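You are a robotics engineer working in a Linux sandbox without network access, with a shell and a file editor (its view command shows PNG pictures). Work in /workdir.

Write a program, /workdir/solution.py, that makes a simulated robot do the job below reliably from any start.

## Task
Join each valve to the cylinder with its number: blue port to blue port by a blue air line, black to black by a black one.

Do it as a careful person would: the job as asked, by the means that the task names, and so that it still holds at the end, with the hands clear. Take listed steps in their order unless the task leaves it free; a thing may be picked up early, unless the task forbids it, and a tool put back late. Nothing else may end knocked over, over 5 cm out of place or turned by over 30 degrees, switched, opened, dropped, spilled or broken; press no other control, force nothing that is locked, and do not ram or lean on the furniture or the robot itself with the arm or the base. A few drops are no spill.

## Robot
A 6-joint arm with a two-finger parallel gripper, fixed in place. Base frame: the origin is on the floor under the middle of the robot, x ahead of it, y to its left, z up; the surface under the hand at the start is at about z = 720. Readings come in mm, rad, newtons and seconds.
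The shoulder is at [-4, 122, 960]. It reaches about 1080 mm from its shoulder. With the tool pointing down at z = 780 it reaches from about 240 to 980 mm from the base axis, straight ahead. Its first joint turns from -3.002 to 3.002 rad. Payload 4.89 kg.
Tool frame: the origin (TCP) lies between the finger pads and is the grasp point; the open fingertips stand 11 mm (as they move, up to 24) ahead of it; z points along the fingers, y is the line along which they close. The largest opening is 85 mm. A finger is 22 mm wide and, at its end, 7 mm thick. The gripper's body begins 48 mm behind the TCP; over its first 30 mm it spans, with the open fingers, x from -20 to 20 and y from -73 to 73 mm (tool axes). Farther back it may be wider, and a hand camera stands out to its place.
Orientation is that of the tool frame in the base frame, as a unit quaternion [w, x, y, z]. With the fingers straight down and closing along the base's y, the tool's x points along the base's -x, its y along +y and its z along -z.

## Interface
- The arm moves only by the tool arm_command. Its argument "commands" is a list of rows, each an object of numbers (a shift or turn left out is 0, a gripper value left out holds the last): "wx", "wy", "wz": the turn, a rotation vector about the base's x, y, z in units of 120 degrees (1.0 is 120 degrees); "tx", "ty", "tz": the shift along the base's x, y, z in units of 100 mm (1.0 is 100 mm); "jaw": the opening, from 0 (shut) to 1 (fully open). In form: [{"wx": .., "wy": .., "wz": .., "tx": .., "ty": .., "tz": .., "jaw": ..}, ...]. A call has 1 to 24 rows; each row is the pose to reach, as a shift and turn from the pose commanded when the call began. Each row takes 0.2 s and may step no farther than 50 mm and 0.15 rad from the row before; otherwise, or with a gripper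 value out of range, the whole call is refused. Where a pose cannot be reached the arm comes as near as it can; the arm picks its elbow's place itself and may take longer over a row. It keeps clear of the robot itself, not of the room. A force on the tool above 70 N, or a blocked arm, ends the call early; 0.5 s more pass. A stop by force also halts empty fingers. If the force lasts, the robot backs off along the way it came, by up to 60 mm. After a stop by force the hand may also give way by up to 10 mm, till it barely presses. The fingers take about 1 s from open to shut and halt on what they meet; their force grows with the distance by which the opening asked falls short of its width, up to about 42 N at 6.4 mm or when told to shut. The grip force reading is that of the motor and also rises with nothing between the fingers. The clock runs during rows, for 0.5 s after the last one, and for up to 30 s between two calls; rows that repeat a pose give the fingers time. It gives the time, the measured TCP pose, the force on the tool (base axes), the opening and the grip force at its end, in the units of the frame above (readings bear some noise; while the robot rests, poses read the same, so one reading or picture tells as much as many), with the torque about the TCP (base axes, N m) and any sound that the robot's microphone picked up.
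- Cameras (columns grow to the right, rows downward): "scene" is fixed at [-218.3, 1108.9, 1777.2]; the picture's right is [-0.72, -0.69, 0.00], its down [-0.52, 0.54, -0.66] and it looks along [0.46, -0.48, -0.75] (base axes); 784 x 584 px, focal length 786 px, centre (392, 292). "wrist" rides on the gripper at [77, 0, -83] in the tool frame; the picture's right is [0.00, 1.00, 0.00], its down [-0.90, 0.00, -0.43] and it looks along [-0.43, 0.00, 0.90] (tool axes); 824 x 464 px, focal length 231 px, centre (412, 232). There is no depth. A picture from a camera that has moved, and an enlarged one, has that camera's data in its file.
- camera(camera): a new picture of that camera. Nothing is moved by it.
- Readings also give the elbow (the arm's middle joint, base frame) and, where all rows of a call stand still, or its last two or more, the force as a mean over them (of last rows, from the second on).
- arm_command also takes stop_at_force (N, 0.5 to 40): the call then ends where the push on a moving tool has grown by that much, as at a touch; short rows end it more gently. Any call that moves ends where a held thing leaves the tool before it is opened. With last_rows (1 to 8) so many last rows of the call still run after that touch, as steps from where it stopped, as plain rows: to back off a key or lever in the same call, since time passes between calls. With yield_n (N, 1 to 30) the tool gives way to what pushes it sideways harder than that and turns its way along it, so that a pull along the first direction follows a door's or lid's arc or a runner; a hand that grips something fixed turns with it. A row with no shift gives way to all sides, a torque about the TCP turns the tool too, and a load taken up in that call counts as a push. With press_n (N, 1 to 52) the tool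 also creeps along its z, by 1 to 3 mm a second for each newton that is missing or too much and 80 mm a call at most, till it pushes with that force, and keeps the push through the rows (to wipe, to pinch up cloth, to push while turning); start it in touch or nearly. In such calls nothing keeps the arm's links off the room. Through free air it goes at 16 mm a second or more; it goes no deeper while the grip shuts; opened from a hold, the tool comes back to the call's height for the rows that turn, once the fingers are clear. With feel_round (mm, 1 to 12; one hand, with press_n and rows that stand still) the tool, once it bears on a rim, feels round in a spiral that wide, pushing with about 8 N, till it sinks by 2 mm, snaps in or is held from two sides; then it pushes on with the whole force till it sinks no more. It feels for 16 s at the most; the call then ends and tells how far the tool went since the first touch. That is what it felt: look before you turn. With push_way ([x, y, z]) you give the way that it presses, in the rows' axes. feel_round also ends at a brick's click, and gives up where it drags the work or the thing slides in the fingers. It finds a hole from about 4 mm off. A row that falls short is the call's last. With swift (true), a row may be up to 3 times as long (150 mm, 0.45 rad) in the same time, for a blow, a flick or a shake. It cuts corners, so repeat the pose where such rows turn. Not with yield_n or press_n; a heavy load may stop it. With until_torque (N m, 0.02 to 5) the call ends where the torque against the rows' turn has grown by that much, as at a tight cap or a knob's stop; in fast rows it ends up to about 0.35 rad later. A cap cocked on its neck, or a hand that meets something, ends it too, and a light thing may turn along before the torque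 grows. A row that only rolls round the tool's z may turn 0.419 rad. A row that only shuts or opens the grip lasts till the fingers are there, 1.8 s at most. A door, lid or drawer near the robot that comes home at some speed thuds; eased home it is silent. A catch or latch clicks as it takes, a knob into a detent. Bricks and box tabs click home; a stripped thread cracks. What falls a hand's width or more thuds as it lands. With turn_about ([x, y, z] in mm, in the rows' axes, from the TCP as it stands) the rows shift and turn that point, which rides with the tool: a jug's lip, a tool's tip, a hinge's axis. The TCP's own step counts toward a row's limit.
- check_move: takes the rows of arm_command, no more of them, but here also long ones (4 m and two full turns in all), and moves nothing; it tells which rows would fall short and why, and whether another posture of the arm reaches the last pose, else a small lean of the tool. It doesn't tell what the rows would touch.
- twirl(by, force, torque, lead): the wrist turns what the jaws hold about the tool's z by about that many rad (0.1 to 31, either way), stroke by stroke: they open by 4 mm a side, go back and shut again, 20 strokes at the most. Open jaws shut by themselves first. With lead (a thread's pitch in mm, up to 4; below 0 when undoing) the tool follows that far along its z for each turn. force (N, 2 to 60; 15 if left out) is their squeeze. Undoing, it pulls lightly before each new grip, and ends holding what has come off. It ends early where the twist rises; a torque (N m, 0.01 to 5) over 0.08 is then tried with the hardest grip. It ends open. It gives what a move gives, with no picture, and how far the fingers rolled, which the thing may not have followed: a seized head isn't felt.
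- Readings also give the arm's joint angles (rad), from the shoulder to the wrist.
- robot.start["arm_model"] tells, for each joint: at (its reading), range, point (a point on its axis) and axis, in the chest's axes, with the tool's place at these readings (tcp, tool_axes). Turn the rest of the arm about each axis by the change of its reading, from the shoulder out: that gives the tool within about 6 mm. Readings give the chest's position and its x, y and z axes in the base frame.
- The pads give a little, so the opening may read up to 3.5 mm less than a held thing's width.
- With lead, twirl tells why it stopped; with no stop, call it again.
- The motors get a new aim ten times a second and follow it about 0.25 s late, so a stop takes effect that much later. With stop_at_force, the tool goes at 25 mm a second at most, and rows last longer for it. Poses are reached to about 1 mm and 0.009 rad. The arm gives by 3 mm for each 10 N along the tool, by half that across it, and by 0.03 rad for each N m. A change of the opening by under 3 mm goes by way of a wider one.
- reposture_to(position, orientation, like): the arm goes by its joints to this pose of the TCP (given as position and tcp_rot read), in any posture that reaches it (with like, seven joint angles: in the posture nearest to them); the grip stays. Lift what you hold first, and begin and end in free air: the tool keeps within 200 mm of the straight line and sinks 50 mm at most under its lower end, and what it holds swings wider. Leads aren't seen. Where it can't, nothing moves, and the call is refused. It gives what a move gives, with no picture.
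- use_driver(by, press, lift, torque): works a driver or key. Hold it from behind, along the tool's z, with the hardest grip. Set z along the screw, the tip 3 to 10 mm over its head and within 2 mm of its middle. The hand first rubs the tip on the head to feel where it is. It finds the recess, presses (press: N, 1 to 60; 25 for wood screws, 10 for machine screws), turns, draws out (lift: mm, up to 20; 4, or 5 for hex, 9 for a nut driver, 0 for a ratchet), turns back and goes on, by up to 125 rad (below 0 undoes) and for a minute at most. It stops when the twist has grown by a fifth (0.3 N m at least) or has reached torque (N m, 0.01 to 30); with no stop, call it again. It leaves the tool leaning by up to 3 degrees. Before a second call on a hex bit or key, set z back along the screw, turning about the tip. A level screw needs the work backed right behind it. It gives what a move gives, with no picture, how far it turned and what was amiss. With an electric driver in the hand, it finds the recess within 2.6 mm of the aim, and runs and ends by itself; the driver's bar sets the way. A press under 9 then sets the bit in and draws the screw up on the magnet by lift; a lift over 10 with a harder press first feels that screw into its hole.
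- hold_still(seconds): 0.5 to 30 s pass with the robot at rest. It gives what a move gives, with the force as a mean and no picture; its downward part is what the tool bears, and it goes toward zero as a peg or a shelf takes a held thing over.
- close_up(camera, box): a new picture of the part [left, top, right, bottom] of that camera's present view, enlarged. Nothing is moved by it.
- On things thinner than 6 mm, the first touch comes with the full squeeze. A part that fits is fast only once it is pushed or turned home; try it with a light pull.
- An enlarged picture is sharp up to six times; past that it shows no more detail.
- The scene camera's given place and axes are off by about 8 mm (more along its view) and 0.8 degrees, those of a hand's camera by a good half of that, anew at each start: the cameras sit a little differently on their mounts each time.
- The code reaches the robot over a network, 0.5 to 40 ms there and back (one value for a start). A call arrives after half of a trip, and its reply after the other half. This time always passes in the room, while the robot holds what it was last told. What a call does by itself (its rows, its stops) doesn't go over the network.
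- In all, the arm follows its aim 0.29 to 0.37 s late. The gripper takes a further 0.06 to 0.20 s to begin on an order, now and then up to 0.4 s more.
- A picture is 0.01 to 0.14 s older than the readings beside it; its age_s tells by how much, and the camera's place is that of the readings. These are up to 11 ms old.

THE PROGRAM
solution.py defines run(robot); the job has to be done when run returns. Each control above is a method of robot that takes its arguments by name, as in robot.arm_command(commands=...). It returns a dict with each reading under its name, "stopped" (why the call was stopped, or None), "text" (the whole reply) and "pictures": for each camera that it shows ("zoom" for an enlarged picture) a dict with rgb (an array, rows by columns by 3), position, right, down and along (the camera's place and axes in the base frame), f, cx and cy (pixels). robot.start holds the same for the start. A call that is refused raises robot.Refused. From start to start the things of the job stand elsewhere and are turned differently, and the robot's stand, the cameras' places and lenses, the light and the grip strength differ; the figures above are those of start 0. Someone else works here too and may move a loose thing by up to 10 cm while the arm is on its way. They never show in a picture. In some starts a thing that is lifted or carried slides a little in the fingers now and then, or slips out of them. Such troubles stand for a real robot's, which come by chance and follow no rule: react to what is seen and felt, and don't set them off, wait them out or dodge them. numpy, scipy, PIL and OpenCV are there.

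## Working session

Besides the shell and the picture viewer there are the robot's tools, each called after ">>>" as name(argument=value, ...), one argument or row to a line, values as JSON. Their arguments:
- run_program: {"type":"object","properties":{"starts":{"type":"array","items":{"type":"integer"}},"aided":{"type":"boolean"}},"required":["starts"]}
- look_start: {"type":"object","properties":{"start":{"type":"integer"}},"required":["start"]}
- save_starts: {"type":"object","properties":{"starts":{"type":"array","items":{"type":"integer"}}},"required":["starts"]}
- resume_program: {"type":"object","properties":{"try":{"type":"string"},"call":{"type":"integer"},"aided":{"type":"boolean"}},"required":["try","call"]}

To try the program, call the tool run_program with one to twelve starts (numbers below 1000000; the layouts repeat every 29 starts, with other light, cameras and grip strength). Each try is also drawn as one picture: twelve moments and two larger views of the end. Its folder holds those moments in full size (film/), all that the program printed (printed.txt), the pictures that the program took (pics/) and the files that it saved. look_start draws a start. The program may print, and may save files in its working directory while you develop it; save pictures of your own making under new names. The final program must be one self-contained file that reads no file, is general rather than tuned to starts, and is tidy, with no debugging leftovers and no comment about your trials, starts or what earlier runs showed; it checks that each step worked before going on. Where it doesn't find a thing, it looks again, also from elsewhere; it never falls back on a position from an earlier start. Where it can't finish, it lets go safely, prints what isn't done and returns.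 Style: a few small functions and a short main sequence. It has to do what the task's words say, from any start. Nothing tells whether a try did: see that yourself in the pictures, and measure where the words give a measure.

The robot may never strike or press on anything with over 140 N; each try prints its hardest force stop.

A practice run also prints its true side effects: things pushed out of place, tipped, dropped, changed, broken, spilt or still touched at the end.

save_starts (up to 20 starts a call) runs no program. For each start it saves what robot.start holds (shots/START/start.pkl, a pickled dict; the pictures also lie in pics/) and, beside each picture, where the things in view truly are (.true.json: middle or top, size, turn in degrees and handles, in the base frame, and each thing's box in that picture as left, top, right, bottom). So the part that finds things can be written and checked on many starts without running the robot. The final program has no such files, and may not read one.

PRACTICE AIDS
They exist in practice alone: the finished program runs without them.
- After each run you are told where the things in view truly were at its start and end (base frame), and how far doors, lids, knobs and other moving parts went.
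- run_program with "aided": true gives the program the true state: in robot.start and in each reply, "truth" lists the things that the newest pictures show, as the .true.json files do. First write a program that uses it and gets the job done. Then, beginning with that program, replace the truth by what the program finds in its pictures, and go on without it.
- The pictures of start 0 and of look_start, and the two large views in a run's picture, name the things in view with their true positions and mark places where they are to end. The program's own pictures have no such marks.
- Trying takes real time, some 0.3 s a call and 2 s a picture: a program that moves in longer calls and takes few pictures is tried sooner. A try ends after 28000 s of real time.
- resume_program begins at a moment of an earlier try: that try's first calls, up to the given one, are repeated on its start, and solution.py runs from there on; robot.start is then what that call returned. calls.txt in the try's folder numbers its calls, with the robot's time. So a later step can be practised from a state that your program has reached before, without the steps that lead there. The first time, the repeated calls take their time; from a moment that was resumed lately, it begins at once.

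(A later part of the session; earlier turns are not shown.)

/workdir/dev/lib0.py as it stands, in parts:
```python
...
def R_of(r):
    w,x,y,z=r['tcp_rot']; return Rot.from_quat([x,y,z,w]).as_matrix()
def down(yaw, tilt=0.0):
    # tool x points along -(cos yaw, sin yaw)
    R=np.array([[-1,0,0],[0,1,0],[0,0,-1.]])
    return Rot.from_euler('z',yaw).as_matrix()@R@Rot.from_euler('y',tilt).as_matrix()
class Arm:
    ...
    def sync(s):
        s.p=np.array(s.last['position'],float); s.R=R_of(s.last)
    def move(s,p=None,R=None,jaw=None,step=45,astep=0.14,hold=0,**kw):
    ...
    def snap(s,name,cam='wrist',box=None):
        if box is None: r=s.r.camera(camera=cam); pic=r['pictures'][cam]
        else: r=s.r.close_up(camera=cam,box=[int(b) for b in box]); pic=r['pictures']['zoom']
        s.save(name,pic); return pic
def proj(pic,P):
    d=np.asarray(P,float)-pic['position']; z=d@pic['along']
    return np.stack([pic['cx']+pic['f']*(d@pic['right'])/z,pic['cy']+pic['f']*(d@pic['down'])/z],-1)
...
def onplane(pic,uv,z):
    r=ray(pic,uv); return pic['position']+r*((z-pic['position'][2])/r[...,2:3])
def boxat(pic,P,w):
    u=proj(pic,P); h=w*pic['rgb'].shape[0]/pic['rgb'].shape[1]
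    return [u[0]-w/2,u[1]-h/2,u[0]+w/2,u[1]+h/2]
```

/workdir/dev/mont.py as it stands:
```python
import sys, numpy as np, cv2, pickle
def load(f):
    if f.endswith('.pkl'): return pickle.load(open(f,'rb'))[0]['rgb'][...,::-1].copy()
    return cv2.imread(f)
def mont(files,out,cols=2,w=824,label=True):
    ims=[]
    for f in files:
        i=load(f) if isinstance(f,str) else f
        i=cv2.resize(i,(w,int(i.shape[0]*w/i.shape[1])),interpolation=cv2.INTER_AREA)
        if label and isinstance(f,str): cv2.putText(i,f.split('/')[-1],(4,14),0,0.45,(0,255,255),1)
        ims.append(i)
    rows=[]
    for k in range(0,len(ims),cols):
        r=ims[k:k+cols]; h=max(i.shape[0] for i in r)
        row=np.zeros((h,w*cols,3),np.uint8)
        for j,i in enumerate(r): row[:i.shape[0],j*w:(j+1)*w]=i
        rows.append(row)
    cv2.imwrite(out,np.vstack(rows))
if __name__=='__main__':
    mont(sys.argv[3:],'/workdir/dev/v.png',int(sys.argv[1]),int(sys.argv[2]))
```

>>> run_program(
  starts=[0],
)

```text
start 0: the program ran to its end; ended at 33 s after 31 calls; force stops 0; side effects: none; picture: runs/004_start0/film.png
truly, at the start (base frame, mm): air line middle [224.0, 856.0, 723.0]; hose coupling middle [287.0, 753.0, 727.0], turned 44.0 degrees; hose coupling middle [320.0, 783.0, 727.0], turned -143.0 degrees; air line middle [150.0, 779.0, 725.0]; hose coupling middle [218.0, 681.0, 727.0], turned 41.0 degrees; hose coupling middle [244.0, 705.0, 727.0], turned 25.0 degrees; air line middle [219.0, 729.0, 723.0]; hose coupling middle [309.0, 650.0, 727.0], turned 60.0 degrees; hose coupling middle [333.0, 687.0, 727.0], turned -122.0 degrees; air line middle [319.0, 821.0, 723.0]; hose coupling middle [371.0, 710.0, 727.0], turned 57.0 degrees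; hose coupling middle [396.0, 747.0, 727.0], turned -124.0 degrees; air line middle [553.0, 205.0, 723.0]; hose coupling middle [482.0, 303.0, 727.0], turned 25.0 degrees; hose coupling middle [523.0, 322.0, 727.0], turned 25.0 degrees; air line middle [696.0, 358.0, 724.0]
truly, at the end (base frame, mm): air line middle [224.0, 856.0, 723.0]; hose coupling middle [287.0, 753.0, 727.0], turned 44.0 degrees; hose coupling middle [320.0, 783.0, 727.0], turned -143.0 degrees; air line middle [150.0, 779.0, 725.0]; hose coupling middle [218.0, 681.0, 727.0], turned 41.0 degrees; hose coupling middle [244.0, 705.0, 727.0], turned 25.0 degrees; air line middle [219.0, 729.0, 723.0]; hose coupling middle [309.0, 650.0, 727.0], turned 60.0 degrees; hose coupling middle [333.0, 687.0, 727.0], turned -122.0 degrees; air line middle [319.0, 821.0, 723.0]; hose coupling middle [371.0, 710.0, 727.0], turned 57.0 degrees; hose coupling middle [396.0, 747.0, 727.0], turned -124.0 degrees; air line middle [553.0, 205.0, 723.0]; hose coupling middle [482.0, 303.0, 727.0], turned 25.0 degrees; hose coupling middle [523.0, 322.0, 727.0], turned 25.0 degrees; air line middle [696.0, 358.0, 724.0]
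[248.9, 650.4, 949.9] [0.0, 0.392, 0.92, 0.002] [1.089, 0.487, 0.0, 1.461, 1.951, 1.571, 1.895]
[250.0, 649.9, 950.0] [-0.001, -0.372, 0.928, 0.002] [1.086, 0.487, 0.0, 1.461, 1.948, 1.567, 0.323]
[250.1, 649.8, 950.0] [-0.002, 0.92, -0.392, 0.0] [1.087, 0.485, 0.0, 1.463, 1.951, 1.569, -1.25]
[439. 533. 907.] [439.2, 531.9, 906.9] [0.002, 0.914, -0.406, -0.001] [0.745, 0.48, 0.0, 1.59, 2.066, 1.571, -1.562]
[483. 531. 907.] [483.0, 530.0, 907.0] [-0.002, -0.358, 0.934, 0.001] [0.696, 0.532, 0.0, 1.508, 2.037, 1.567, -0.035]
[481. 487. 907.] [480.4, 487.1, 906.9] [-0.002, 0.407, 0.913, 0.001] [0.648, 0.457, 0.0, 1.628, 2.084, 1.567, 1.487]
[529. 572. 900.] [528.5, 571.6, 900.1] [-0.202, -0.35, 0.911, -0.076] [0.705, 0.962, 0.0, 0.714, 1.241, 1.58, -0.026]
[401. 576. 881.] [400.9, 575.6, 881.0] [0.088, 0.892, -0.398, 0.197] [0.984, 0.634, 0.0, 1.445, 1.962, 1.991, -1.295]
[377. 480. 881.] [376.9, 479.6, 880.2] [-0.036, 0.962, 0.169, 0.213] [0.838, 0.325, 0.0, 2.122, 2.836, 1.773, -2.691]
[435. 501. 927.] [434.6, 500.0, 926.2] [0.002, 0.985, 0.174, -0.001] [0.712, 0.398, 0.0, 1.66, 2.054, 1.574, -2.777]
[473. 495. 909.] [473.7, 494.6, 909.1] [-0.071, 0.9, -0.4, -0.158] [0.534, 0.454, 0.0, 1.648, 2.03, 1.229, -1.784]
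```

```bash
cd /workdir/runs/004_start0; python3 ../../dev/mont.py 3 640 hand0.pkl hand1.pkl hand2.pkl c0z.pkl c1z.pkl c2z.pkl c3z.pkl c4z.pkl c7z.pkl
```

```text
(no output)
```

View /workdir/dev/v.png

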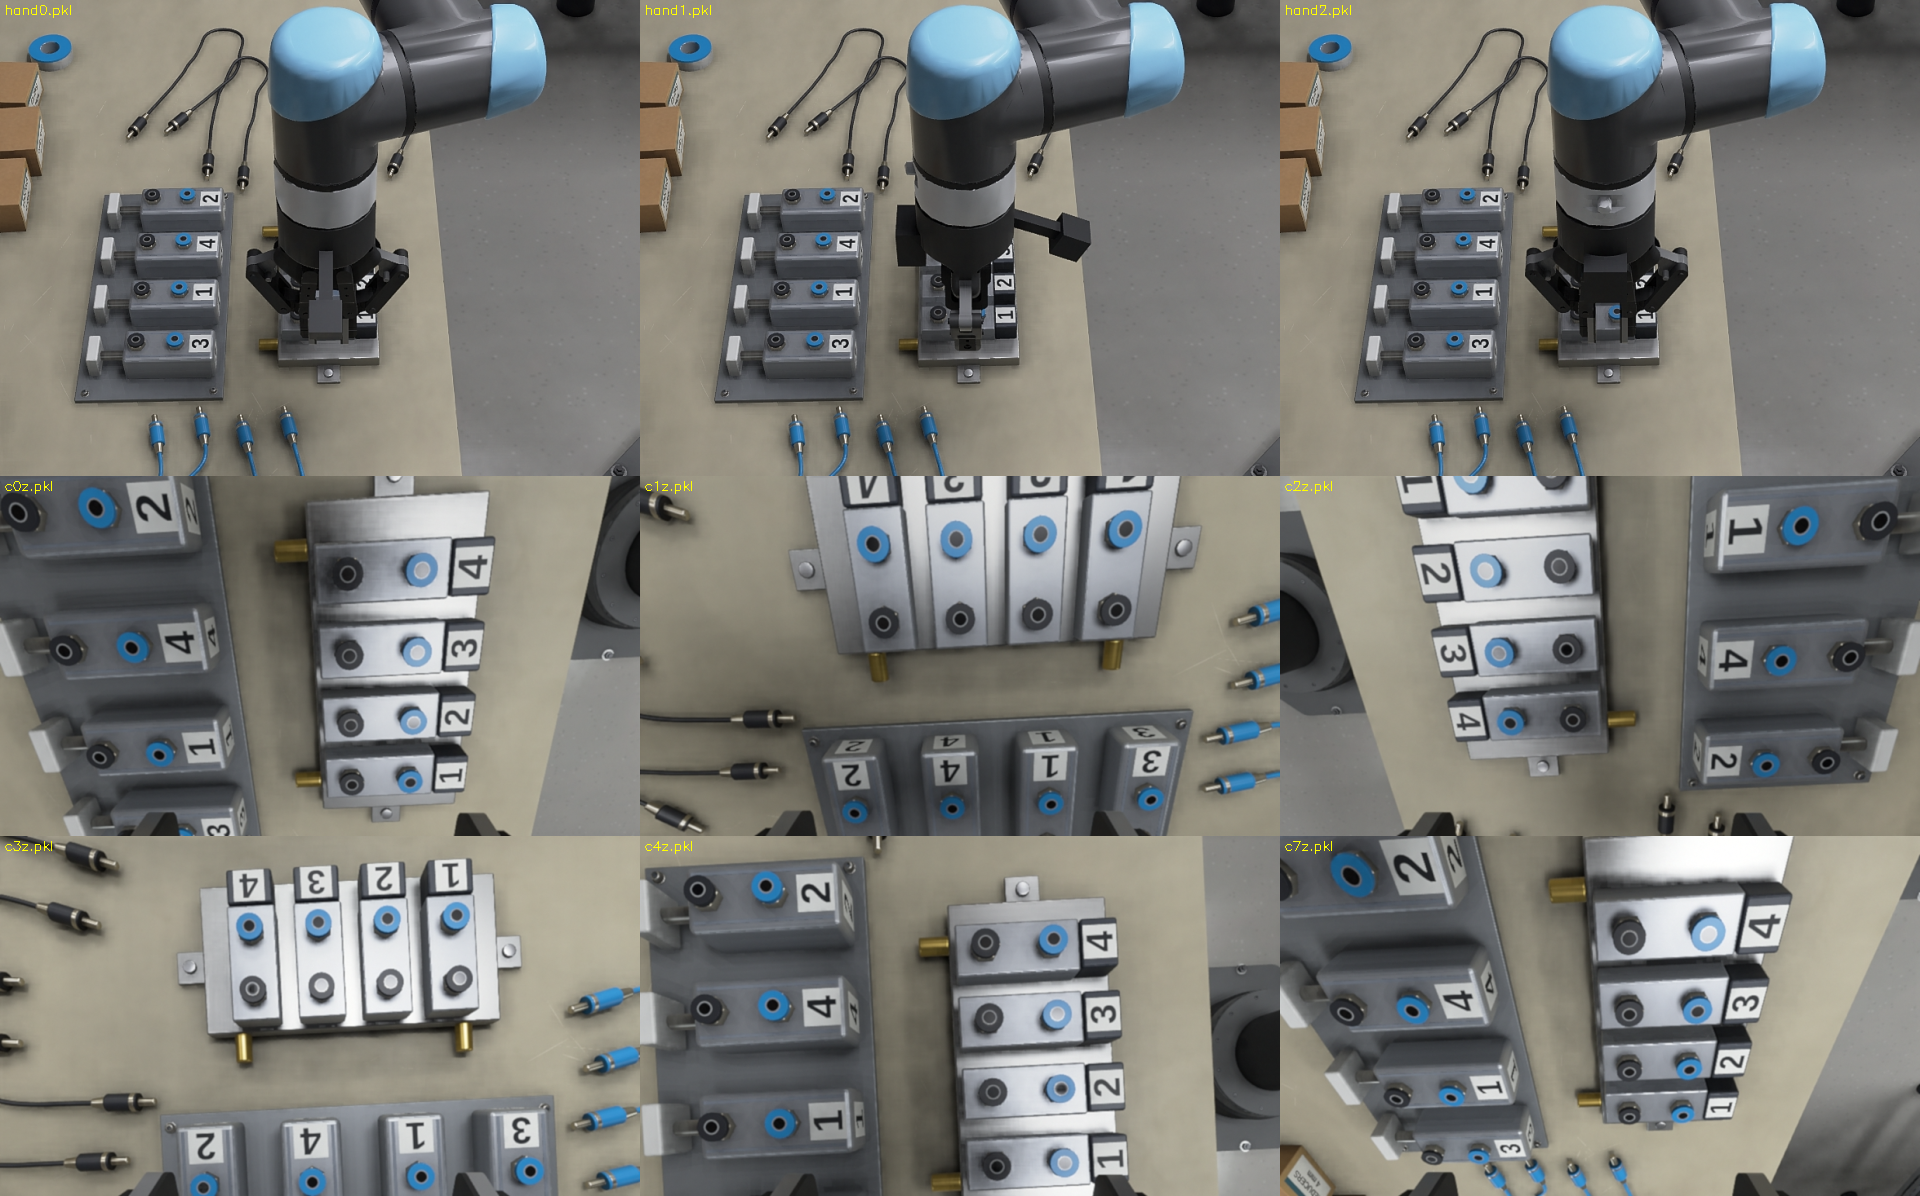

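```bash
cd /workdir; cat > dev/ba0.py <<'EOF'
import sys; sys.path.insert(0,'/workdir/dev')
from lib0 import *
import cv2
from scipy.optimize import least_squares
from scipy.ndimage import map_coordinates
def blueness(rgb):
    f=rgb.astype(np.float32); return f[...,2]-f[...,0]
def rings(pic):
    f=pic['rgb'].astype(np.float32)
    b=(f[...,2]-f[...,0])/(f[...,2]+20)
    m=(b>0.25).astype(np.uint8)
    cs,h=cv2.findContours(m,cv2.RETR_CCOMP,cv2.CHAIN_APPROX_NONE)
    out=[]
    for c,hh in zip(cs,h[0]):
        if hh[3]>=0 and len(c)>15:
            P=onplane(pic,c[:,0].astype(float),765)[:,:2]
            c0=P.mean(0); r=np.linalg.norm(P-c0,axis=1)
            if 2<r.mean()<6 and r.std()<0.6:
                c0=np.r_[c0,765]
                B=blueness(pic['rgb'])
                for it in range(3):
                    an=np.linspace(0,2*np.pi,48,endpoint=False); rr=np.arange(1.5,7,0.05)
                    D=np.stack([np.cos(an),np.sin(an),0*an],-1)
                    uv=proj(pic,c0+D[:,None]*rr[None,:,None])
                    v=map_coordinates(B,[uv[...,1]-.5,uv[...,0]-.5],order=3,mode='nearest')
                    g=np.gradient(v,axis=1); g=np.clip(g,0,None)**3
                    e=(g*rr).sum(1)/g.sum(1)
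                    A=np.c_[D[:,:2],np.ones(48)]; x=np.linalg.lstsq(A,e,rcond=None)[0]
                    c0[:2]+=x[:2]
                out.append((c0,x[2],(e-A@x).std()))
    return out
pics=[pickle.load(open(f'runs/004_start0/c{k}z.pkl','rb')) for k in range(8)]
obs=[];pts=[]
for k,(p,r) in enumerate(pics):
    Rt=R_of(r); Rc=np.array([p['right'],p['down'],p['along']]).T
    print(k,np.round(Rt.T@(p['position']-r['position']),2),np.round(Rot.from_matrix(Rt.T@Rc).as_euler('xyz',degrees=True),2),p['f'],p['cx'],p['cy'],p['age_s'])
    for c,rad,sd in rings(p):
        j=[i for i,q in enumerate(pts) if np.linalg.norm(q-c)<16]
        if not j: pts.append(c); j=[len(pts)-1]
        obs.append((k,j[0],proj(p,c),rad,sd))
print(len(obs),len(pts))
def fix(p,x):
    Rc=np.array([p['right'],p['down'],p['along']]).T
    R2=Rc@Rot.from_rotvec(x[3:6]).as_matrix()
    return dict(p,position=p['position']+Rc@x[:3],right=R2[:,0],down=R2[:,1],along=R2[:,2],f=p['f']*(1+(x[6] if len(x)>6 else 0)))
for n in (6,7):
    def res(x):
        P=x[n:].reshape(-1,3); cams=[fix(p,x[:n]) for p,_ in pics]
        return np.concatenate([proj(cams[k],P[j])-uv for k,j,uv,_,_ in obs])
    s=least_squares(res,np.r_[np.zeros(n),np.ravel(pts)],loss='soft_l1',f_scale=0.5,x_scale='jac')
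    print(np.round(s.x[:3],2),np.round(np.degrees(s.x[3:6]),3),s.x[6:n],np.std(s.fun))
    P=s.x[n:].reshape(-1,3); print(np.round(P,2))
    r=s.fun.reshape(-1,2)
    for k in range(8): print(k,np.round(np.array([r[i] for i,o in enumerate(obs) if o[0]==k]).T,1).tolist())
print([round(o[3],2) for o in obs])
EOF
python3 dev/ba0.py
```

```text
0 [ 77.01   0.29 -83.02] [-2.542e+01 -6.000e-02  8.999e+01] 500.1 416.3 355.6 0.029
1 [ 7.742e+01 -2.000e-02 -8.317e+01] [-2.550e+01 -6.000e-02  9.004e+01] 500.1 412.0 353.4 0.037
2 [ 76.69  -0.37 -82.96] [-2.558e+01  1.000e-02  9.009e+01] 500.1 412.0 355.6 0.022
3 [ 76.76   0.12 -82.64] [-2.547e+01 -7.000e-02  9.010e+01] 500.1 414.2 355.6 0.016
4 [ 76.59   0.13 -82.85] [-2.537e+01  3.000e-02  8.998e+01] 500.1 414.2 357.8 0.024
5 [ 7.673e+01 -6.000e-02 -8.298e+01] [-25.41   0.1   89.98] 500.1 416.3 357.8 0.043
6 [ 76.43   0.26 -83.3 ] [-25.4    0.11  90.09] 500.1 416.3 359.9 0.028
7 [ 76.75   0.36 -83.07] [-2.546e+01  2.000e-02  9.004e+01] 500.1 414.2 355.6 0.037
56 8
[ 2.38  3.06 -3.79] [ 0.069 -0.13  -0.231] [] 0.21074519281806445
[[354.36 532.65 762.63]
 [493.35 626.39 769.05]
 [385.69 501.47 762.78]
 [416.93 470.3  762.82]
 [541.63 578.3  769.  ]
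 [448.19 439.13 762.99]
 [589.93 530.15 769.12]
 [445.09 674.55 768.89]]
0 [[-0.0, -0.3, -0.1, -0.1, -0.3, -0.1, -0.4], [0.2, 0.2, 0.2, 0.2, 0.1, -0.1, 0.1]]
1 [[0.1, -0.0, -0.2, -0.3, 0.2, -0.1, -0.3, -0.5], [0.0, 0.1, 0.2, 0.3, 0.6, 0.6, 0.6, 0.5]]
2 [[0.2, -0.0, 0.1, -0.1, -0.0, -0.0], [-0.0, -0.1, -0.2, -0.2, -0.2, -0.2]]
3 [[-0.1, -0.0, 0.1, 0.2, -0.0, -0.1, -0.0, 0.0], [0.0, -0.1, -0.2, -0.1, -0.2, -0.2, -0.2, -0.2]]
4 [[0.1, 0.1, 0.1, 0.1, 0.1, 0.1, 0.2], [0.0, -0.4, -0.1, -0.2, -0.2, -0.1, -0.1]]
5 [[-0.0, 0.0, 0.0, 0.1, 0.0, 0.0], [0.5, 0.3, 0.3, 0.3, 0.2, 0.2]]
6 [[-0.2, -0.1, -0.1, -0.2, -0.0, -0.1], [-0.2, -0.1, -0.1, -0.2, -0.2, -0.1]]
7 [[0.1, 0.3, 0.2, 0.2, 0.2, 0.3, 0.2, 0.4], [0.1, -0.1, -0.1, -0.2, -0.2, -0.2, -0.1, -0.1]]
[ 2.38  3.41 -3.64] [ 0.098 -0.123 -0.248] [-0.00446785] 0.2013773695176893
[[353.94 532.7  762.63]
 [493.44 626.8  769.12]
 [385.41 501.41 762.78]
 [416.78 470.13 762.83]
 [541.91 578.59 769.05]
 [448.17 438.89 763.08]
 [590.29 530.27 769.32]
 [444.98 675.17 768.93]]
0 [[-0.1, -0.2, -0.2, -0.1, -0.3, -0.0, -0.4], [0.2, 0.2, 0.3, 0.2, 0.1, -0.1, 0.1]]
1 [[0.3, -0.0, -0.3, -0.4, 0.2, -0.1, -0.3, -0.4], [0.0, 0.0, 0.2, 0.2, 0.6, 0.5, 0.5, 0.4]]
2 [[0.1, 0.0, 0.1, -0.1, -0.1, 0.1], [-0.0, -0.1, -0.2, -0.1, -0.3, -0.3]]
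3 [[-0.1, -0.0, 0.0, 0.2, -0.0, -0.1, -0.1, -0.0], [-0.1, -0.1, -0.2, -0.1, -0.2, -0.1, -0.1, -0.1]]
4 [[0.1, 0.0, 0.1, 0.1, 0.1, 0.1, 0.2], [0.0, -0.4, -0.2, -0.2, -0.2, -0.1, -0.1]]
5 [[-0.0, 0.1, 0.0, 0.1, 0.0, 0.1], [0.5, 0.3, 0.2, 0.2, 0.2, 0.2]]
6 [[-0.2, -0.1, -0.1, -0.2, -0.1, -0.2], [-0.1, 0.0, -0.1, -0.1, -0.2, -0.2]]
7 [[0.3, 0.2, 0.4, 0.1, 0.2, 0.3, 0.2, 0.2], [0.1, -0.1, -0.0, -0.2, -0.1, -0.2, -0.1, -0.1]]
[np.float64(4.16), np.float64(4.3), np.float64(4.3), np.float64(4.3), np.float64(4.29), np.float64(4.27), np.float64(4.3), np.float64(4.32), np.float64(4.29), np.float64(4.33), np.float64(4.32), np.float64(4.14), np.float64(4.15), np.float64(4.16), np.float64(4.18), np.float64(4.35), np.float64(4.14), np.float64(4.31), np.float64(4.26), np.float64(4.28), np.float64(4.31), np.float64(4.31), np.float64(4.28), np.float64(4.3), np.float64(4.31), np.float64(4.14), np.float64(4.15), np.float64(4.17), np.float64(4.18), np.float64(4.29), np.float64(4.31), np.float64(4.18), np.float64(4.29), np.float64(4.31), np.float64(4.16), np.float64(4.34), np.float64(4.15), np.float64(4.14), np.float64(4.13), np.float64(4.15), np.float64(4.32), np.float64(4.33), np.float64(4.16), np.float64(4.21), np.float64(4.13), np.float64(4.17), np.float64(4.28), np.float64(4.3), np.float64(4.14), np.float64(4.13), np.float64(4.3), np.float64(4.17), np.float64(4.14), np.float64(4.3), np.float64(4.26), np.float64(4.31)]
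```

```bash
cd /workdir; cat > dev/meas.py <<'EOF'
import sys; sys.path.insert(0,'/workdir/dev')
from lib0 import *
import cv2
X0=np.r_[2.38,3.06,-3.79,np.radians([0.069,-0.13,-0.231])]
def fix(p,x=X0):
    Rc=np.array([p['right'],p['down'],p['along']]).T
    R2=Rc@Rot.from_rotvec(x[3:6]).as_matrix()
    return dict(p,position=p['position']+Rc@x[:3],right=R2[:,0],down=R2[:,1],along=R2[:,2])
def plane(pic,O,e1,e2,r1,r2,s,grid=10,lab=10):
    a=np.arange(r1[0],r1[1],1/s); b=np.arange(r2[0],r2[1],1/s)
    P=np.asarray(O)+a[None,:,None]*np.asarray(e1)+b[:,None,None]*np.asarray(e2)
    uv=proj(pic,P).astype(np.float32)-0.5
    im=cv2.remap(pic['rgb'],uv[...,0],uv[...,1],cv2.INTER_CUBIC)[...,::-1].copy()
    o=im.copy()
    for x in range(int(np.ceil(r1[0]/grid))*grid,int(r1[1]),grid):
        X=int(round((x-r1[0])*s)); cv2.line(o,(X,0),(X,9999),(0,0,255),1)
        if x%lab==0: cv2.putText(im,str(x),(X+1,10),0,0.35,(0,255,255))
    for x in range(int(np.ceil(r2[0]/grid))*grid,int(r2[1]),grid):
        X=int(round((x-r2[0])*s)); cv2.line(o,(0,X),(9999,X),(0,0,255),1)
        if x%lab==0: cv2.putText(im,str(x),(0,X-1),0,0.35,(0,255,255))
    return cv2.addWeighted(im,0.75,o,0.25,0)
if __name__=='__main__':
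    L=lambda n:pickle.load(open(n,'rb'))
    u=np.array([1,1,0])/2**.5; v=np.array([-1,1,0])/2**.5
    a=plane(fix(L('runs/003_start0/w2z.pkl')[0]),[385.69,501.47,762.8],-v,-u,(-75,115),(-55,50),4.5)
    b=plane(fix(L('runs/004_start0/c2z.pkl')[0]),[541.63,578.3,769],-v,-u,(-95,95),(-65,50),4.5)
    an=np.radians(150); e=np.array([np.cos(an),np.sin(an),0]); n=np.array([-np.sin(an),np.cos(an),0])
    c=plane(fix(L('runs/003_start0/w3z.pkl')[0]),[309,650,727],-e,n,(-35,30),(-13,13),13,2,4)
    p,r=L('runs/004_start0/hand1.pkl'); R=R_of(r)
    d=plane(p,r['position'],R[:,0],R[:,2],(-110,130),(-220,50),3.6,10,20)
    from mont import mont
    mont([a,b,c,d],'dev/v.png',2,860)
EOF
python3 dev/meas.py
```

```text
(no output)
```

View /workdir/dev/v.png

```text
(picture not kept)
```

```bash
cd /workdir; cat dev/lib0.py > solution.py; cat >> solution.py <<'EOF'
UP=np.array([0,0,1.])
def hv(deg): return np.array([np.cos(np.radians(deg)),np.sin(np.radians(deg)),0])
def frame(a,n,th):
    z=a*np.cos(th)-n*np.sin(th); x=a*np.sin(th)+n*np.cos(th)
    return np.array([x,np.cross(z,x),z]).T
def show(t,r):
    print(t,r['time_s'],r['position'],'F',r['contact_force'],r.get('mean force'),'M',r['moment'],'w',r['gripper_width'],r['grasp_force'],r['joint angles'],r['stopped'],[l for l in r['text'].split('\n') if 'sound' in l or 'heard' in l])
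def run(robot):
    a=Arm(robot); sc=robot.start['pictures']['scene']
    th=np.radians(32)
    ax=hv(-30); R=frame(ax,UP,th)
    # touch the table beside the lines
    R0=down(np.radians(45))
    show('free',a.move([500,760,800],R0,jaw=28,hold=1))
    a.move([500,760,752],hold=1)
    r=a.move([500,760,735],step=1.0,stop_at_force=4); show('touch down',r)
    show('still',robot.hold_still(seconds=0.5))
    a.move([500,760,850])
    G=np.array([-7.8,0,18.7])
    c=np.array([309.,650,727])-ax*1
    show('over',a.move(c-R@G+[0,0,120],R,jaw=30,hold=1))
    show('over',a.move(c-R@G+[0,0,25],R,hold=1))
    w=a.snap('p0'); a.snap('p0z','wrist',boxat(w,c,140))
    show('down',a.move(c-R@G,R,step=3,hold=1,stop_at_force=8))
    a.snap('p1z','wrist',boxat(a.snap('p1'),c,140))
    a.snap('p1s','scene',boxat(sc,c+[-50,30,40],260))
    show('grip',a.move(jaw=0,hold=1))
    w=a.snap('p2'); B=boxat(w,c,140); a.snap('p2z','wrist',B)
    show('lift',a.move(a.p+[0,0,60],step=20,hold=1))
    a.snap('p3z','wrist',B); a.snap('p3s','scene')
    R2=frame(-UP,hv(-90),th)
    port=np.array([354.36,532.65,762.63])
    show('turn',a.move(port+[0,0,12+12+30]-R2@G,R2,step=20,hold=1))
    a.snap('p4');a.snap('p4z','wrist',np.array(B)+[0,-20,0,-20]); a.snap('p4s','scene')
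    show('near',a.move(port+[0,0,12+12+4]-R2@G,R2,step=10,hold=2))
    a.snap('p5z','wrist',np.array(B)+[0,-20,0,-20]); a.snap('p5s','scene',boxat(sc,port+[0,0,20],130))
    for k in range(10):
        r=a.move(a.p-[0,0,2],hold=3); show('in',r)
        if abs(r['contact_force'][2])>30: break
    a.snap('p6z','wrist',np.array(B)+[0,-20,0,-20]); a.snap('p6s','scene',boxat(sc,port+[0,0,20],130))
    show('open',a.move(jaw=28,hold=2))
    show('away',a.move(a.p-R2[:,2]*60,step=15,hold=1))
    a.move([450,350,1000],down(0.7))
    a.snap('p7s','scene',[180,260,480,584])
EOF
```

```text
(no output)
```

>>> run_program(
  starts=[0],
)

```text
start 0: the program ran to its end; ended at 48 s after 42 calls; force stops 0; side effects: none; picture: runs/005_start0/film.png
truly, at the start (base frame, mm): air line middle [224.0, 856.0, 723.0]; hose coupling middle [287.0, 753.0, 727.0], turned 44.0 degrees; hose coupling middle [320.0, 783.0, 727.0], turned -143.0 degrees; air line middle [150.0, 779.0, 725.0]; hose coupling middle [218.0, 681.0, 727.0], turned 41.0 degrees; hose coupling middle [244.0, 705.0, 727.0], turned 25.0 degrees; air line middle [219.0, 729.0, 723.0]; hose coupling middle [309.0, 650.0, 727.0], turned 60.0 degrees; hose coupling middle [333.0, 687.0, 727.0], turned -122.0 degrees; air line middle [319.0, 821.0, 723.0]; hose coupling middle [371.0, 710.0, 727.0], turned 57.0 degrees; hose coupling middle [396.0, 747.0, 727.0], turned -124.0 degrees; air line middle [553.0, 205.0, 723.0]; hose coupling middle [482.0, 303.0, 727.0], turned 25.0 degrees; hose coupling middle [523.0, 322.0, 727.0], turned 25.0 degrees; air line middle [696.0, 358.0, 724.0]
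truly, at the end (base frame, mm): air line middle [224.0, 856.0, 723.0]; hose coupling middle [287.0, 753.0, 727.0], turned 44.0 degrees; hose coupling middle [320.0, 783.0, 727.0], turned -139.0 degrees; air line middle [166.0, 758.0, 724.0]; hose coupling middle [205.0, 668.0, 727.0], turned -129.0 degrees; hose coupling middle [254.0, 655.0, 728.0], turned -55.0 degrees; air line middle [263.0, 631.0, 738.0]; hose coupling middle [370.0, 546.0, 761.0], turned 26.0 degrees; hose coupling middle [362.0, 695.0, 727.0], turned 90.0 degrees; air line middle [319.0, 821.0, 723.0]; hose coupling middle [372.0, 711.0, 727.0], turned 57.0 degrees; hose coupling middle [396.0, 747.0, 727.0], turned -124.0 degrees; air line middle [553.0, 205.0, 723.0]; hose coupling middle [482.0, 303.0, 727.0], turned 25.0 degrees; hose coupling middle [523.0, 322.0, 727.0], turned 25.0 degrees; air line middle [696.0, 358.0, 724.0]
1] F [-0.5, 0.4, 2.3] [-0.52, -0.41, 1.53] M [-0.02, 0.01, 0.02] w 13.7 41.3 [1.312, 1.042, 0.0, 1.271, 1.918, 2.527, -1.098] None []
lift 21.7 [299.4, 655.2, 800.8] F [-0.2, 0.1, 0.4] None M [-0.01, 0.01, 0.01] w 13.7 42.3 [1.312, 0.949, 0.0, 1.278, 1.834, 2.529, -1.098] None []
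turn 25.4 [355.3, 515.4, 826.6] F [0.6, 0.2, -0.3] None M [-0.02, -0.01, 0.01] w 13.7 41.5 [0.641, 0.457, 0.0, 2.19, 3.009, 1.131, -0.85] None []
near 27.1 [355.2, 515.2, 800.1] F [0.2, -0.5, -0.5] [0.2, -0.43, -0.3] M [-0.01, 0.03, -0.03] w 13.7 41.6 [0.641, 0.525, 0.0, 2.196, 3.082, 1.133, -0.85] None []
in 28.6 [354.9, 515.1, 797.9] F [0.6, 0.2, -0.6] [0.18, 0.07, -0.28] M [-0.01, 0.02, -0.03] w 13.7 41.5 [0.641, 0.531, 0.0, 2.196, 3.087, 1.133, -0.85] None []
in 30.1 [354.9, 515.2, 797.3] F [-0.4, 0.6, 2.8] [-0.18, 0.22, 2.43] M [0.03, -0.02, -0.02] w 13.7 41.9 [0.639, 0.534, 0.0, 2.196, 3.094, 1.131, -0.85] None []
in 31.6 [355.0, 515.2, 797.2] F [-2.0, 0.0, 6.8] [-0.77, -0.74, 6.79] M [0.08, 0.03, 0.0] w 13.7 41.2 [0.639, 0.536, 0.0, 2.197, 3.098, 1.127, -0.852] None []
in 33.0 [355.2, 515.3, 797.1] F [-1.0, -0.8, 11.9] [-1.26, -0.93, 11.42] M [0.13, 0.01, 0.01] w 13.7 41.3 [0.637, 0.538, 0.0, 2.197, 3.103, 1.126, -0.853] None []
in 34.5 [355.8, 515.4, 796.9] F [-1.8, -1.8, 15.9] [-1.99, -1.29, 15.88] M [0.19, 0.03, 0.0] w 13.7 41.6 [0.637, 0.539, 0.0, 2.199, 3.108, 1.122, -0.853] None []
in 36.0 [356.1, 515.5, 796.8] F [-1.8, -1.1, 20.0] [-2.52, -1.62, 20.48] M [0.23, 0.05, 0.03] w 13.7 42.4 [0.635, 0.541, 0.0, 2.199, 3.112, 1.121, -0.855] None []
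in 37.5 [356.1, 515.5, 796.5] F [-1.0, 0.0, 24.2] [-1.96, 0.24, 23.96] M [0.35, 0.02, 0.06] w 13.7 42.1 [0.634, 0.545, 0.0, 2.201, 3.124, 1.117, -0.855] None []
in 39.0 [356.2, 515.6, 796.5] F [-2.5, -0.1, 26.4] [-2.37, -0.52, 26.56] M [0.37, 0.06, 0.06] w 13.7 41.9 [0.634, 0.546, 0.0, 2.201, 3.126, 1.115, -0.855] None []
in 40.4 [356.2, 516.4, 795.3] F [-3.0, 1.0, 29.6] [-3.41, 0.79, 29.91] M [0.45, 0.07, 0.04] w 13.7 42.2 [0.634, 0.552, 0.0, 2.201, 3.133, 1.112, -0.855] None []
in 41.9 [356.3, 516.6, 793.6] F [-4.8, 2.5, 31.6] [-4.65, 2.95, 30.46] M [0.52, 0.1, 0.1] w 13.7 41.8 [0.632, 0.557, 0.0, 2.201, 3.136, 1.108, -0.857] None []
open 44.2 [356.3, 516.5, 794.1] F [0.4, -0.9, -0.2] [0.0, 0.19, 0.16] M [0.02, 0.0, 0.01] w 27.7 0.1 [0.632, 0.553, 0.0, 2.203, 3.136, 1.108, -0.857] None []
away 45.9 [355.5, 482.9, 830.9] F [0.3, 0.2, 0.4] None M [0.02, 0.0, -0.02] w 27.7 0.0 [0.583, 0.401, 0.0, 2.262, 3.0, 1.115, -0.908] None []
```

```bash
cd /workdir/runs/005_start0; head -9 printed.txt; python3 ../../dev/mont.py 3 620 p1z.pkl p2z.pkl p1s.pkl p4s.pkl p5z.pkl p5s.pkl p6z.pkl p6s.pkl p7s.pkl
```

```text
free 3.1 [498.8, 760.0, 800.3] F [0.5, -0.3, 0.5] None M [0.02, -0.01, 0.01] w 28.4 0.0 [0.895, 1.145, 0.0, 0.663, 1.806, 1.574, 0.106] None []
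STOP time_s: 7.2
position: [498.9, 760.8, 751.8]
tcp_rot: [-0.001, -0.383, 0.924, 0.001]
contact_force: [-3.4, 2.5, 3.8]
moment: [-0.07, 0.01, -0.02]
gripper_width: 29.8
grasp_force: 0.0
joint angles: [0.894, 1.196, 0.0, 0.693, 1.888, 1.567, 0.106]
```

View /workdir/dev/v.png

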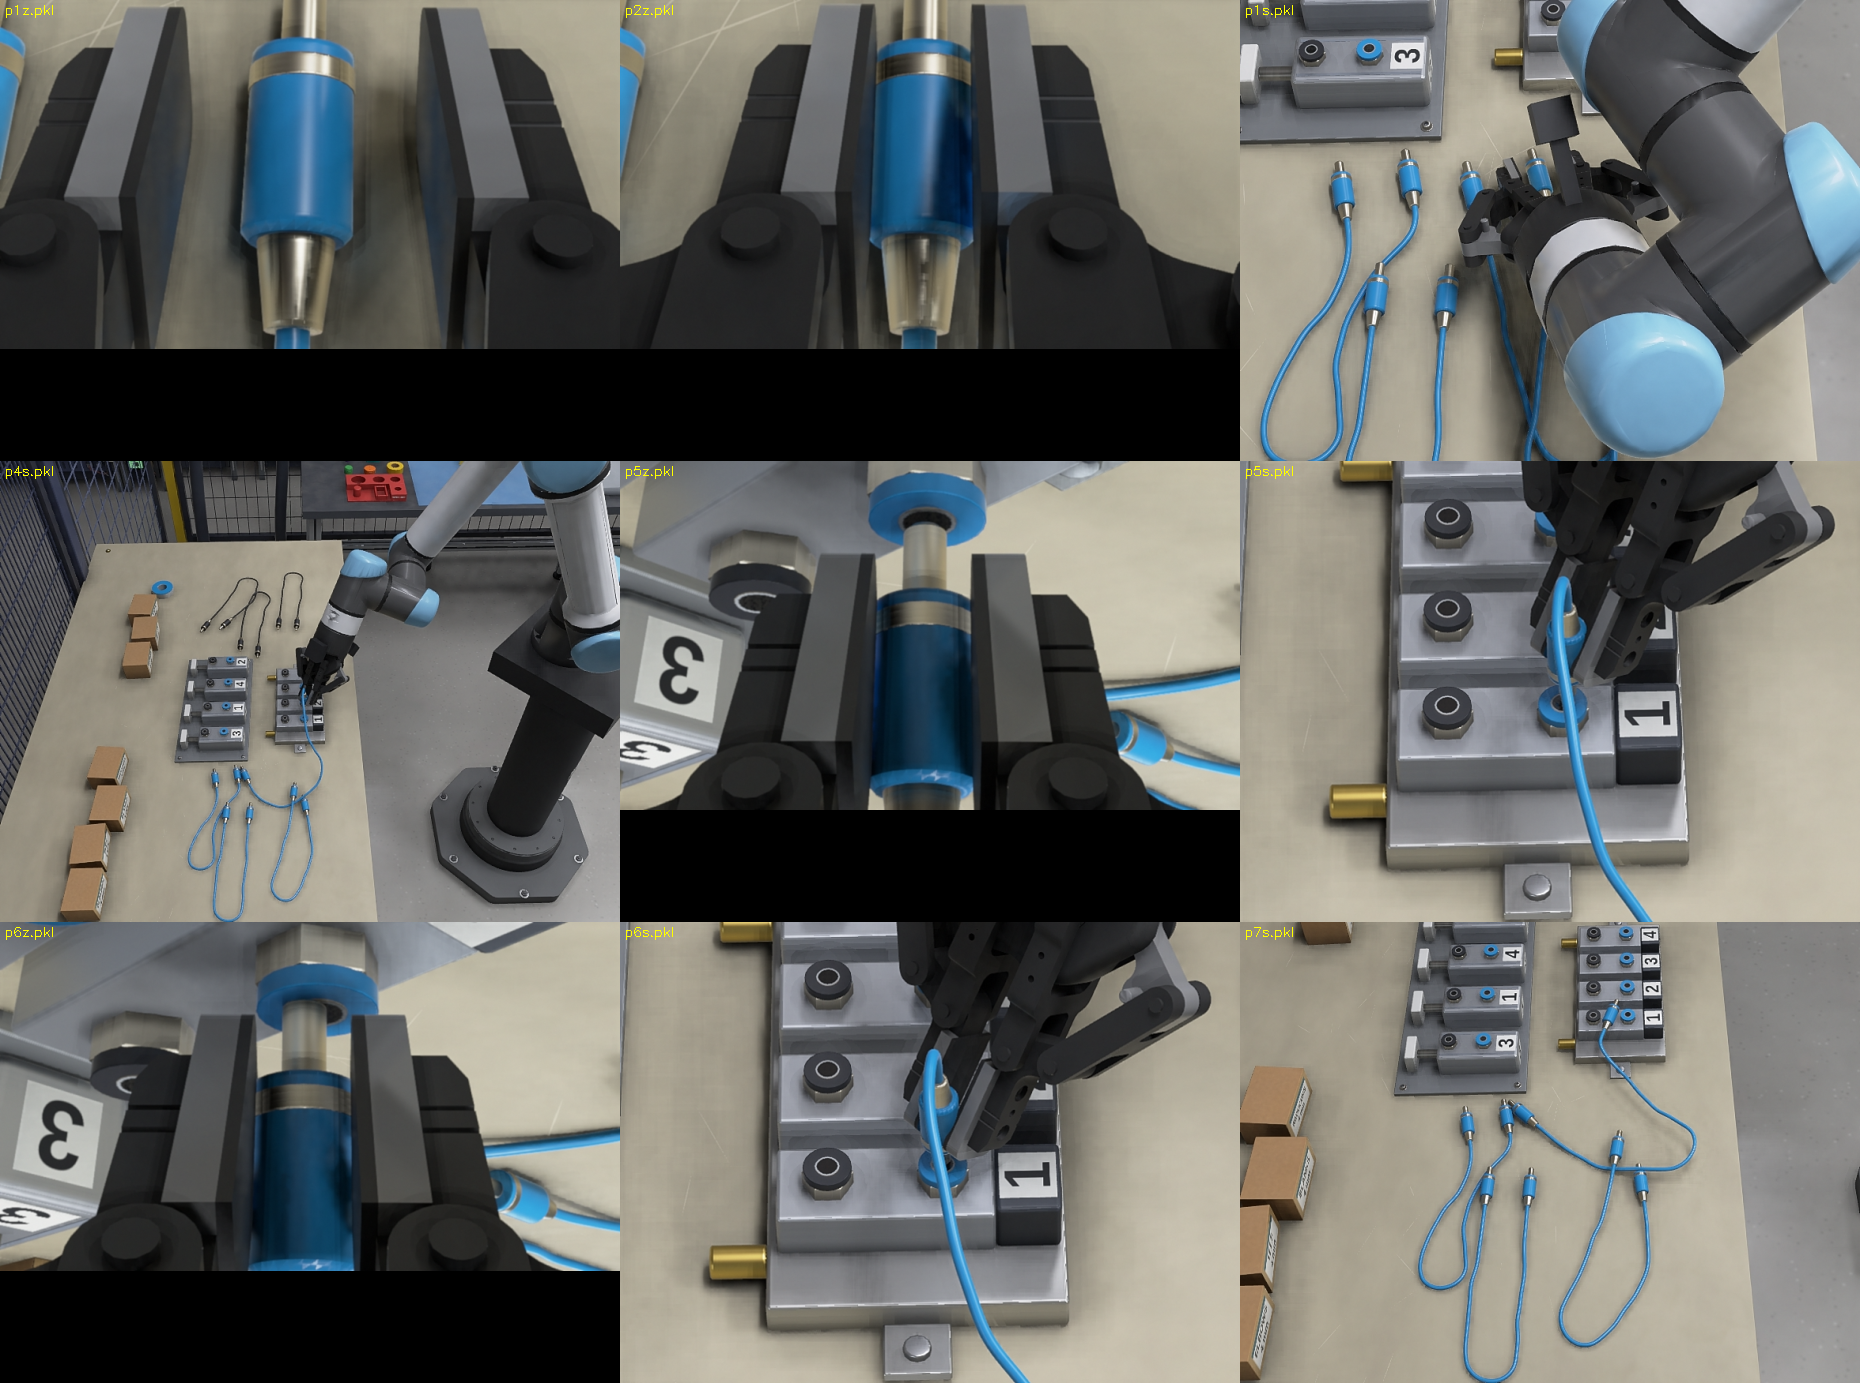

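```bash
cd /workdir/runs/005_start0; sed -n 9,24p printed.txt | cut -c1-260; tr '\n' ';' < calls.txt; cd /workdir; cat dev/lib0.py > solution.py; cat >> solution.py <<'EOF'
def run(robot):
    a=Arm(robot); print(robot.start.keys()); print(robot.start['text'])
    sc=robot.camera(camera='scene')['pictures']['scene']
    w=a.snap('p2'); B=[342,215,482,294]
    a.snap('a','wrist',B)
    r=robot.arm_command(commands=[{}]*4,press_n=20,feel_round=3,push_way=[0,0,-1]); a.last=r
    print(r['text'])
    a.snap('b','wrist',B)
    print(robot.hold_still(seconds=0.5)['text'])
    a.sync()
    for k in range(3):
        r=a.move(a.p+[0,0,2],hold=3); print(r['position'],r['mean force'],r['gripper_width'])
    a.snap('c','wrist',B)
    a.move(a.p-[0,0,2],hold=1)
    print(a.move(jaw=28,hold=2)['text'])
    a.snap('d','wrist',B)
    a.move(a.p-a.R[:,2]*60,step=15,hold=1)
    a.snap('e','wrist',[312,180,512,292])
    a.move([450,350,1000],down(0.7))
    a.snap('f','scene',[250,280,450,480])
EOF
```

```text
joint angles: [0.894, 1.196, 0.0, 0.693, 1.888, 1.567, 0.106]
elbow: [301.5, 313.1, 1115.0]
joints allow a turn about the tool's z of: [2.967, -3.142]
chest position: [-0.1, -0.1, 960.0]
chest axes: [[1.0, 0.0, 0.0001], [0.0, 1.0, 0.0001], [-0.0001, -0.0001, 1.0]]
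stopped in row 8: the force on the tool changed by as much as was asked; the commanded pose now lies on the row's line, as far along as the tool got
touch down 7.2 [498.9, 760.8, 751.8] F [-3.4, 2.5, 3.8] None M [-0.07, 0.01, -0.02] w 29.8 0.0 [0.894, 1.196, 0.0, 0.693, 1.888, 1.567, 0.106] stopped in row 8: the force on the tool changed by as much as was asked; the commanded pose now lies on the row's lin
still 8.2 [498.8, 760.9, 752.1] F [-2.4, 3.1, 4.6] [-2.51, 3.13, 4.83] M [-0.1, -0.03, -0.07] w 29.8 0.0 [0.894, 1.196, 0.0, 0.693, 1.888, 1.567, 0.106] None []
over 14.0 [299.1, 655.0, 862.3] F [1.7, -0.5, 0.4] None M [0.02, 0.02, 0.02] w 29.4 0.1 [1.312, 0.862, 0.0, 1.265, 1.735, 2.529, -1.1] None []
over 15.5 [300.7, 655.1, 767.3] F [0.3, -1.3, 0.4] None M [0.02, -0.01, 0.02] w 29.4 0.1 [1.311, 1.002, 0.0, 1.278, 1.887, 2.529, -1.101] None []
down 18.2 [299.3, 655.2, 741.7] F [0.0, 0.1, 1.4] None M [-0.05, -0.02, 0.03] w 29.4 0.0 [1.312, 1.044, 0.0, 1.271, 1.92, 2.527, -1.098] None []
grip 20.2 [299.1, 655.2, 742.1] F [-0.5, 0.4, 2.3] [-0.52, -0.41, 1.53] M [-0.02, 0.01, 0.02] w 13.7 41.3 [1.312, 1.042, 0.0, 1.271, 1.918, 2.527, -1.098] None []
lift 21.7 [299.4, 655.2, 800.8] F [-0.2, 0.1, 0.4] None M [-0.01, 0.01, 0.01] w 13.7 42.3 [1.312, 0.949, 0.0, 1.278, 1.834, 2.529, -1.098] None []
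turn 25.4 [355.3, 515.4, 826.6] F [0.6, 0.2, -0.3] None M [-0.02, -0.01, 0.01] w 13.7 41.5 [0.641, 0.457, 0.0, 2.19, 3.009, 1.131, -0.85] None []
near 27.1 [355.2, 515.2, 800.1] F [0.2, -0.5, -0.5] [0.2, -0.43, -0.3] M [-0.01, 0.03, -0.03] w 13.7 41.6 [0.641, 0.525, 0.0, 2.196, 3.082, 1.133, -0.85] None []
in 28.6 [354.9, 515.1, 797.9] F [0.6, 0.2, -0.6] [0.18, 0.07, -0.28] M [-0.01, 0.02, -0.03] w 13.7 41.5 [0.641, 0.531, 0.0, 2.196, 3.087, 1.133, -0.85] None []
1 3.1 s arm_command;2 5.0 s arm_command;3 7.2 s arm_command;4 8.2 s hold_still;5 10.2 s arm_command;6 14.0 s arm_command;7 15.5 s arm_command;8 15.5 s camera;9 15.5 s close_up;10 18.2 s arm_command;11 18.2 s camera;12 18.3 s close_up;13 18.3 s close_up;14 20.2 s arm_command;15 20.2 s camera;16 20.2 s close_up;17 21.7 s arm_command;18 21.7 s close_up;19 21.7 s camera;20 25.4 s arm_command;21 25.4 s camera;22 25.4 s close_up;23 25.4 s camera;24 27.1 s arm_command;25 27.1 s close_up;26 27.1 s close_up;27 28.6 s arm_command;28 30.1 s arm_command;29 31.6 s arm_command;30 33.0 s arm_command;31 34.5 s arm_command;32 36.0 s arm_command;33 37.5 s arm_command;34 39.0 s arm_command;35 40.4 s arm_command;36 41.9 s arm_command;37 41.9 s close_up;38 41.9 s close_up;39 44.2 s arm_command;40 45.9 s arm_command;41 48.2 s arm_command;42 48.2 s close_up;
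```

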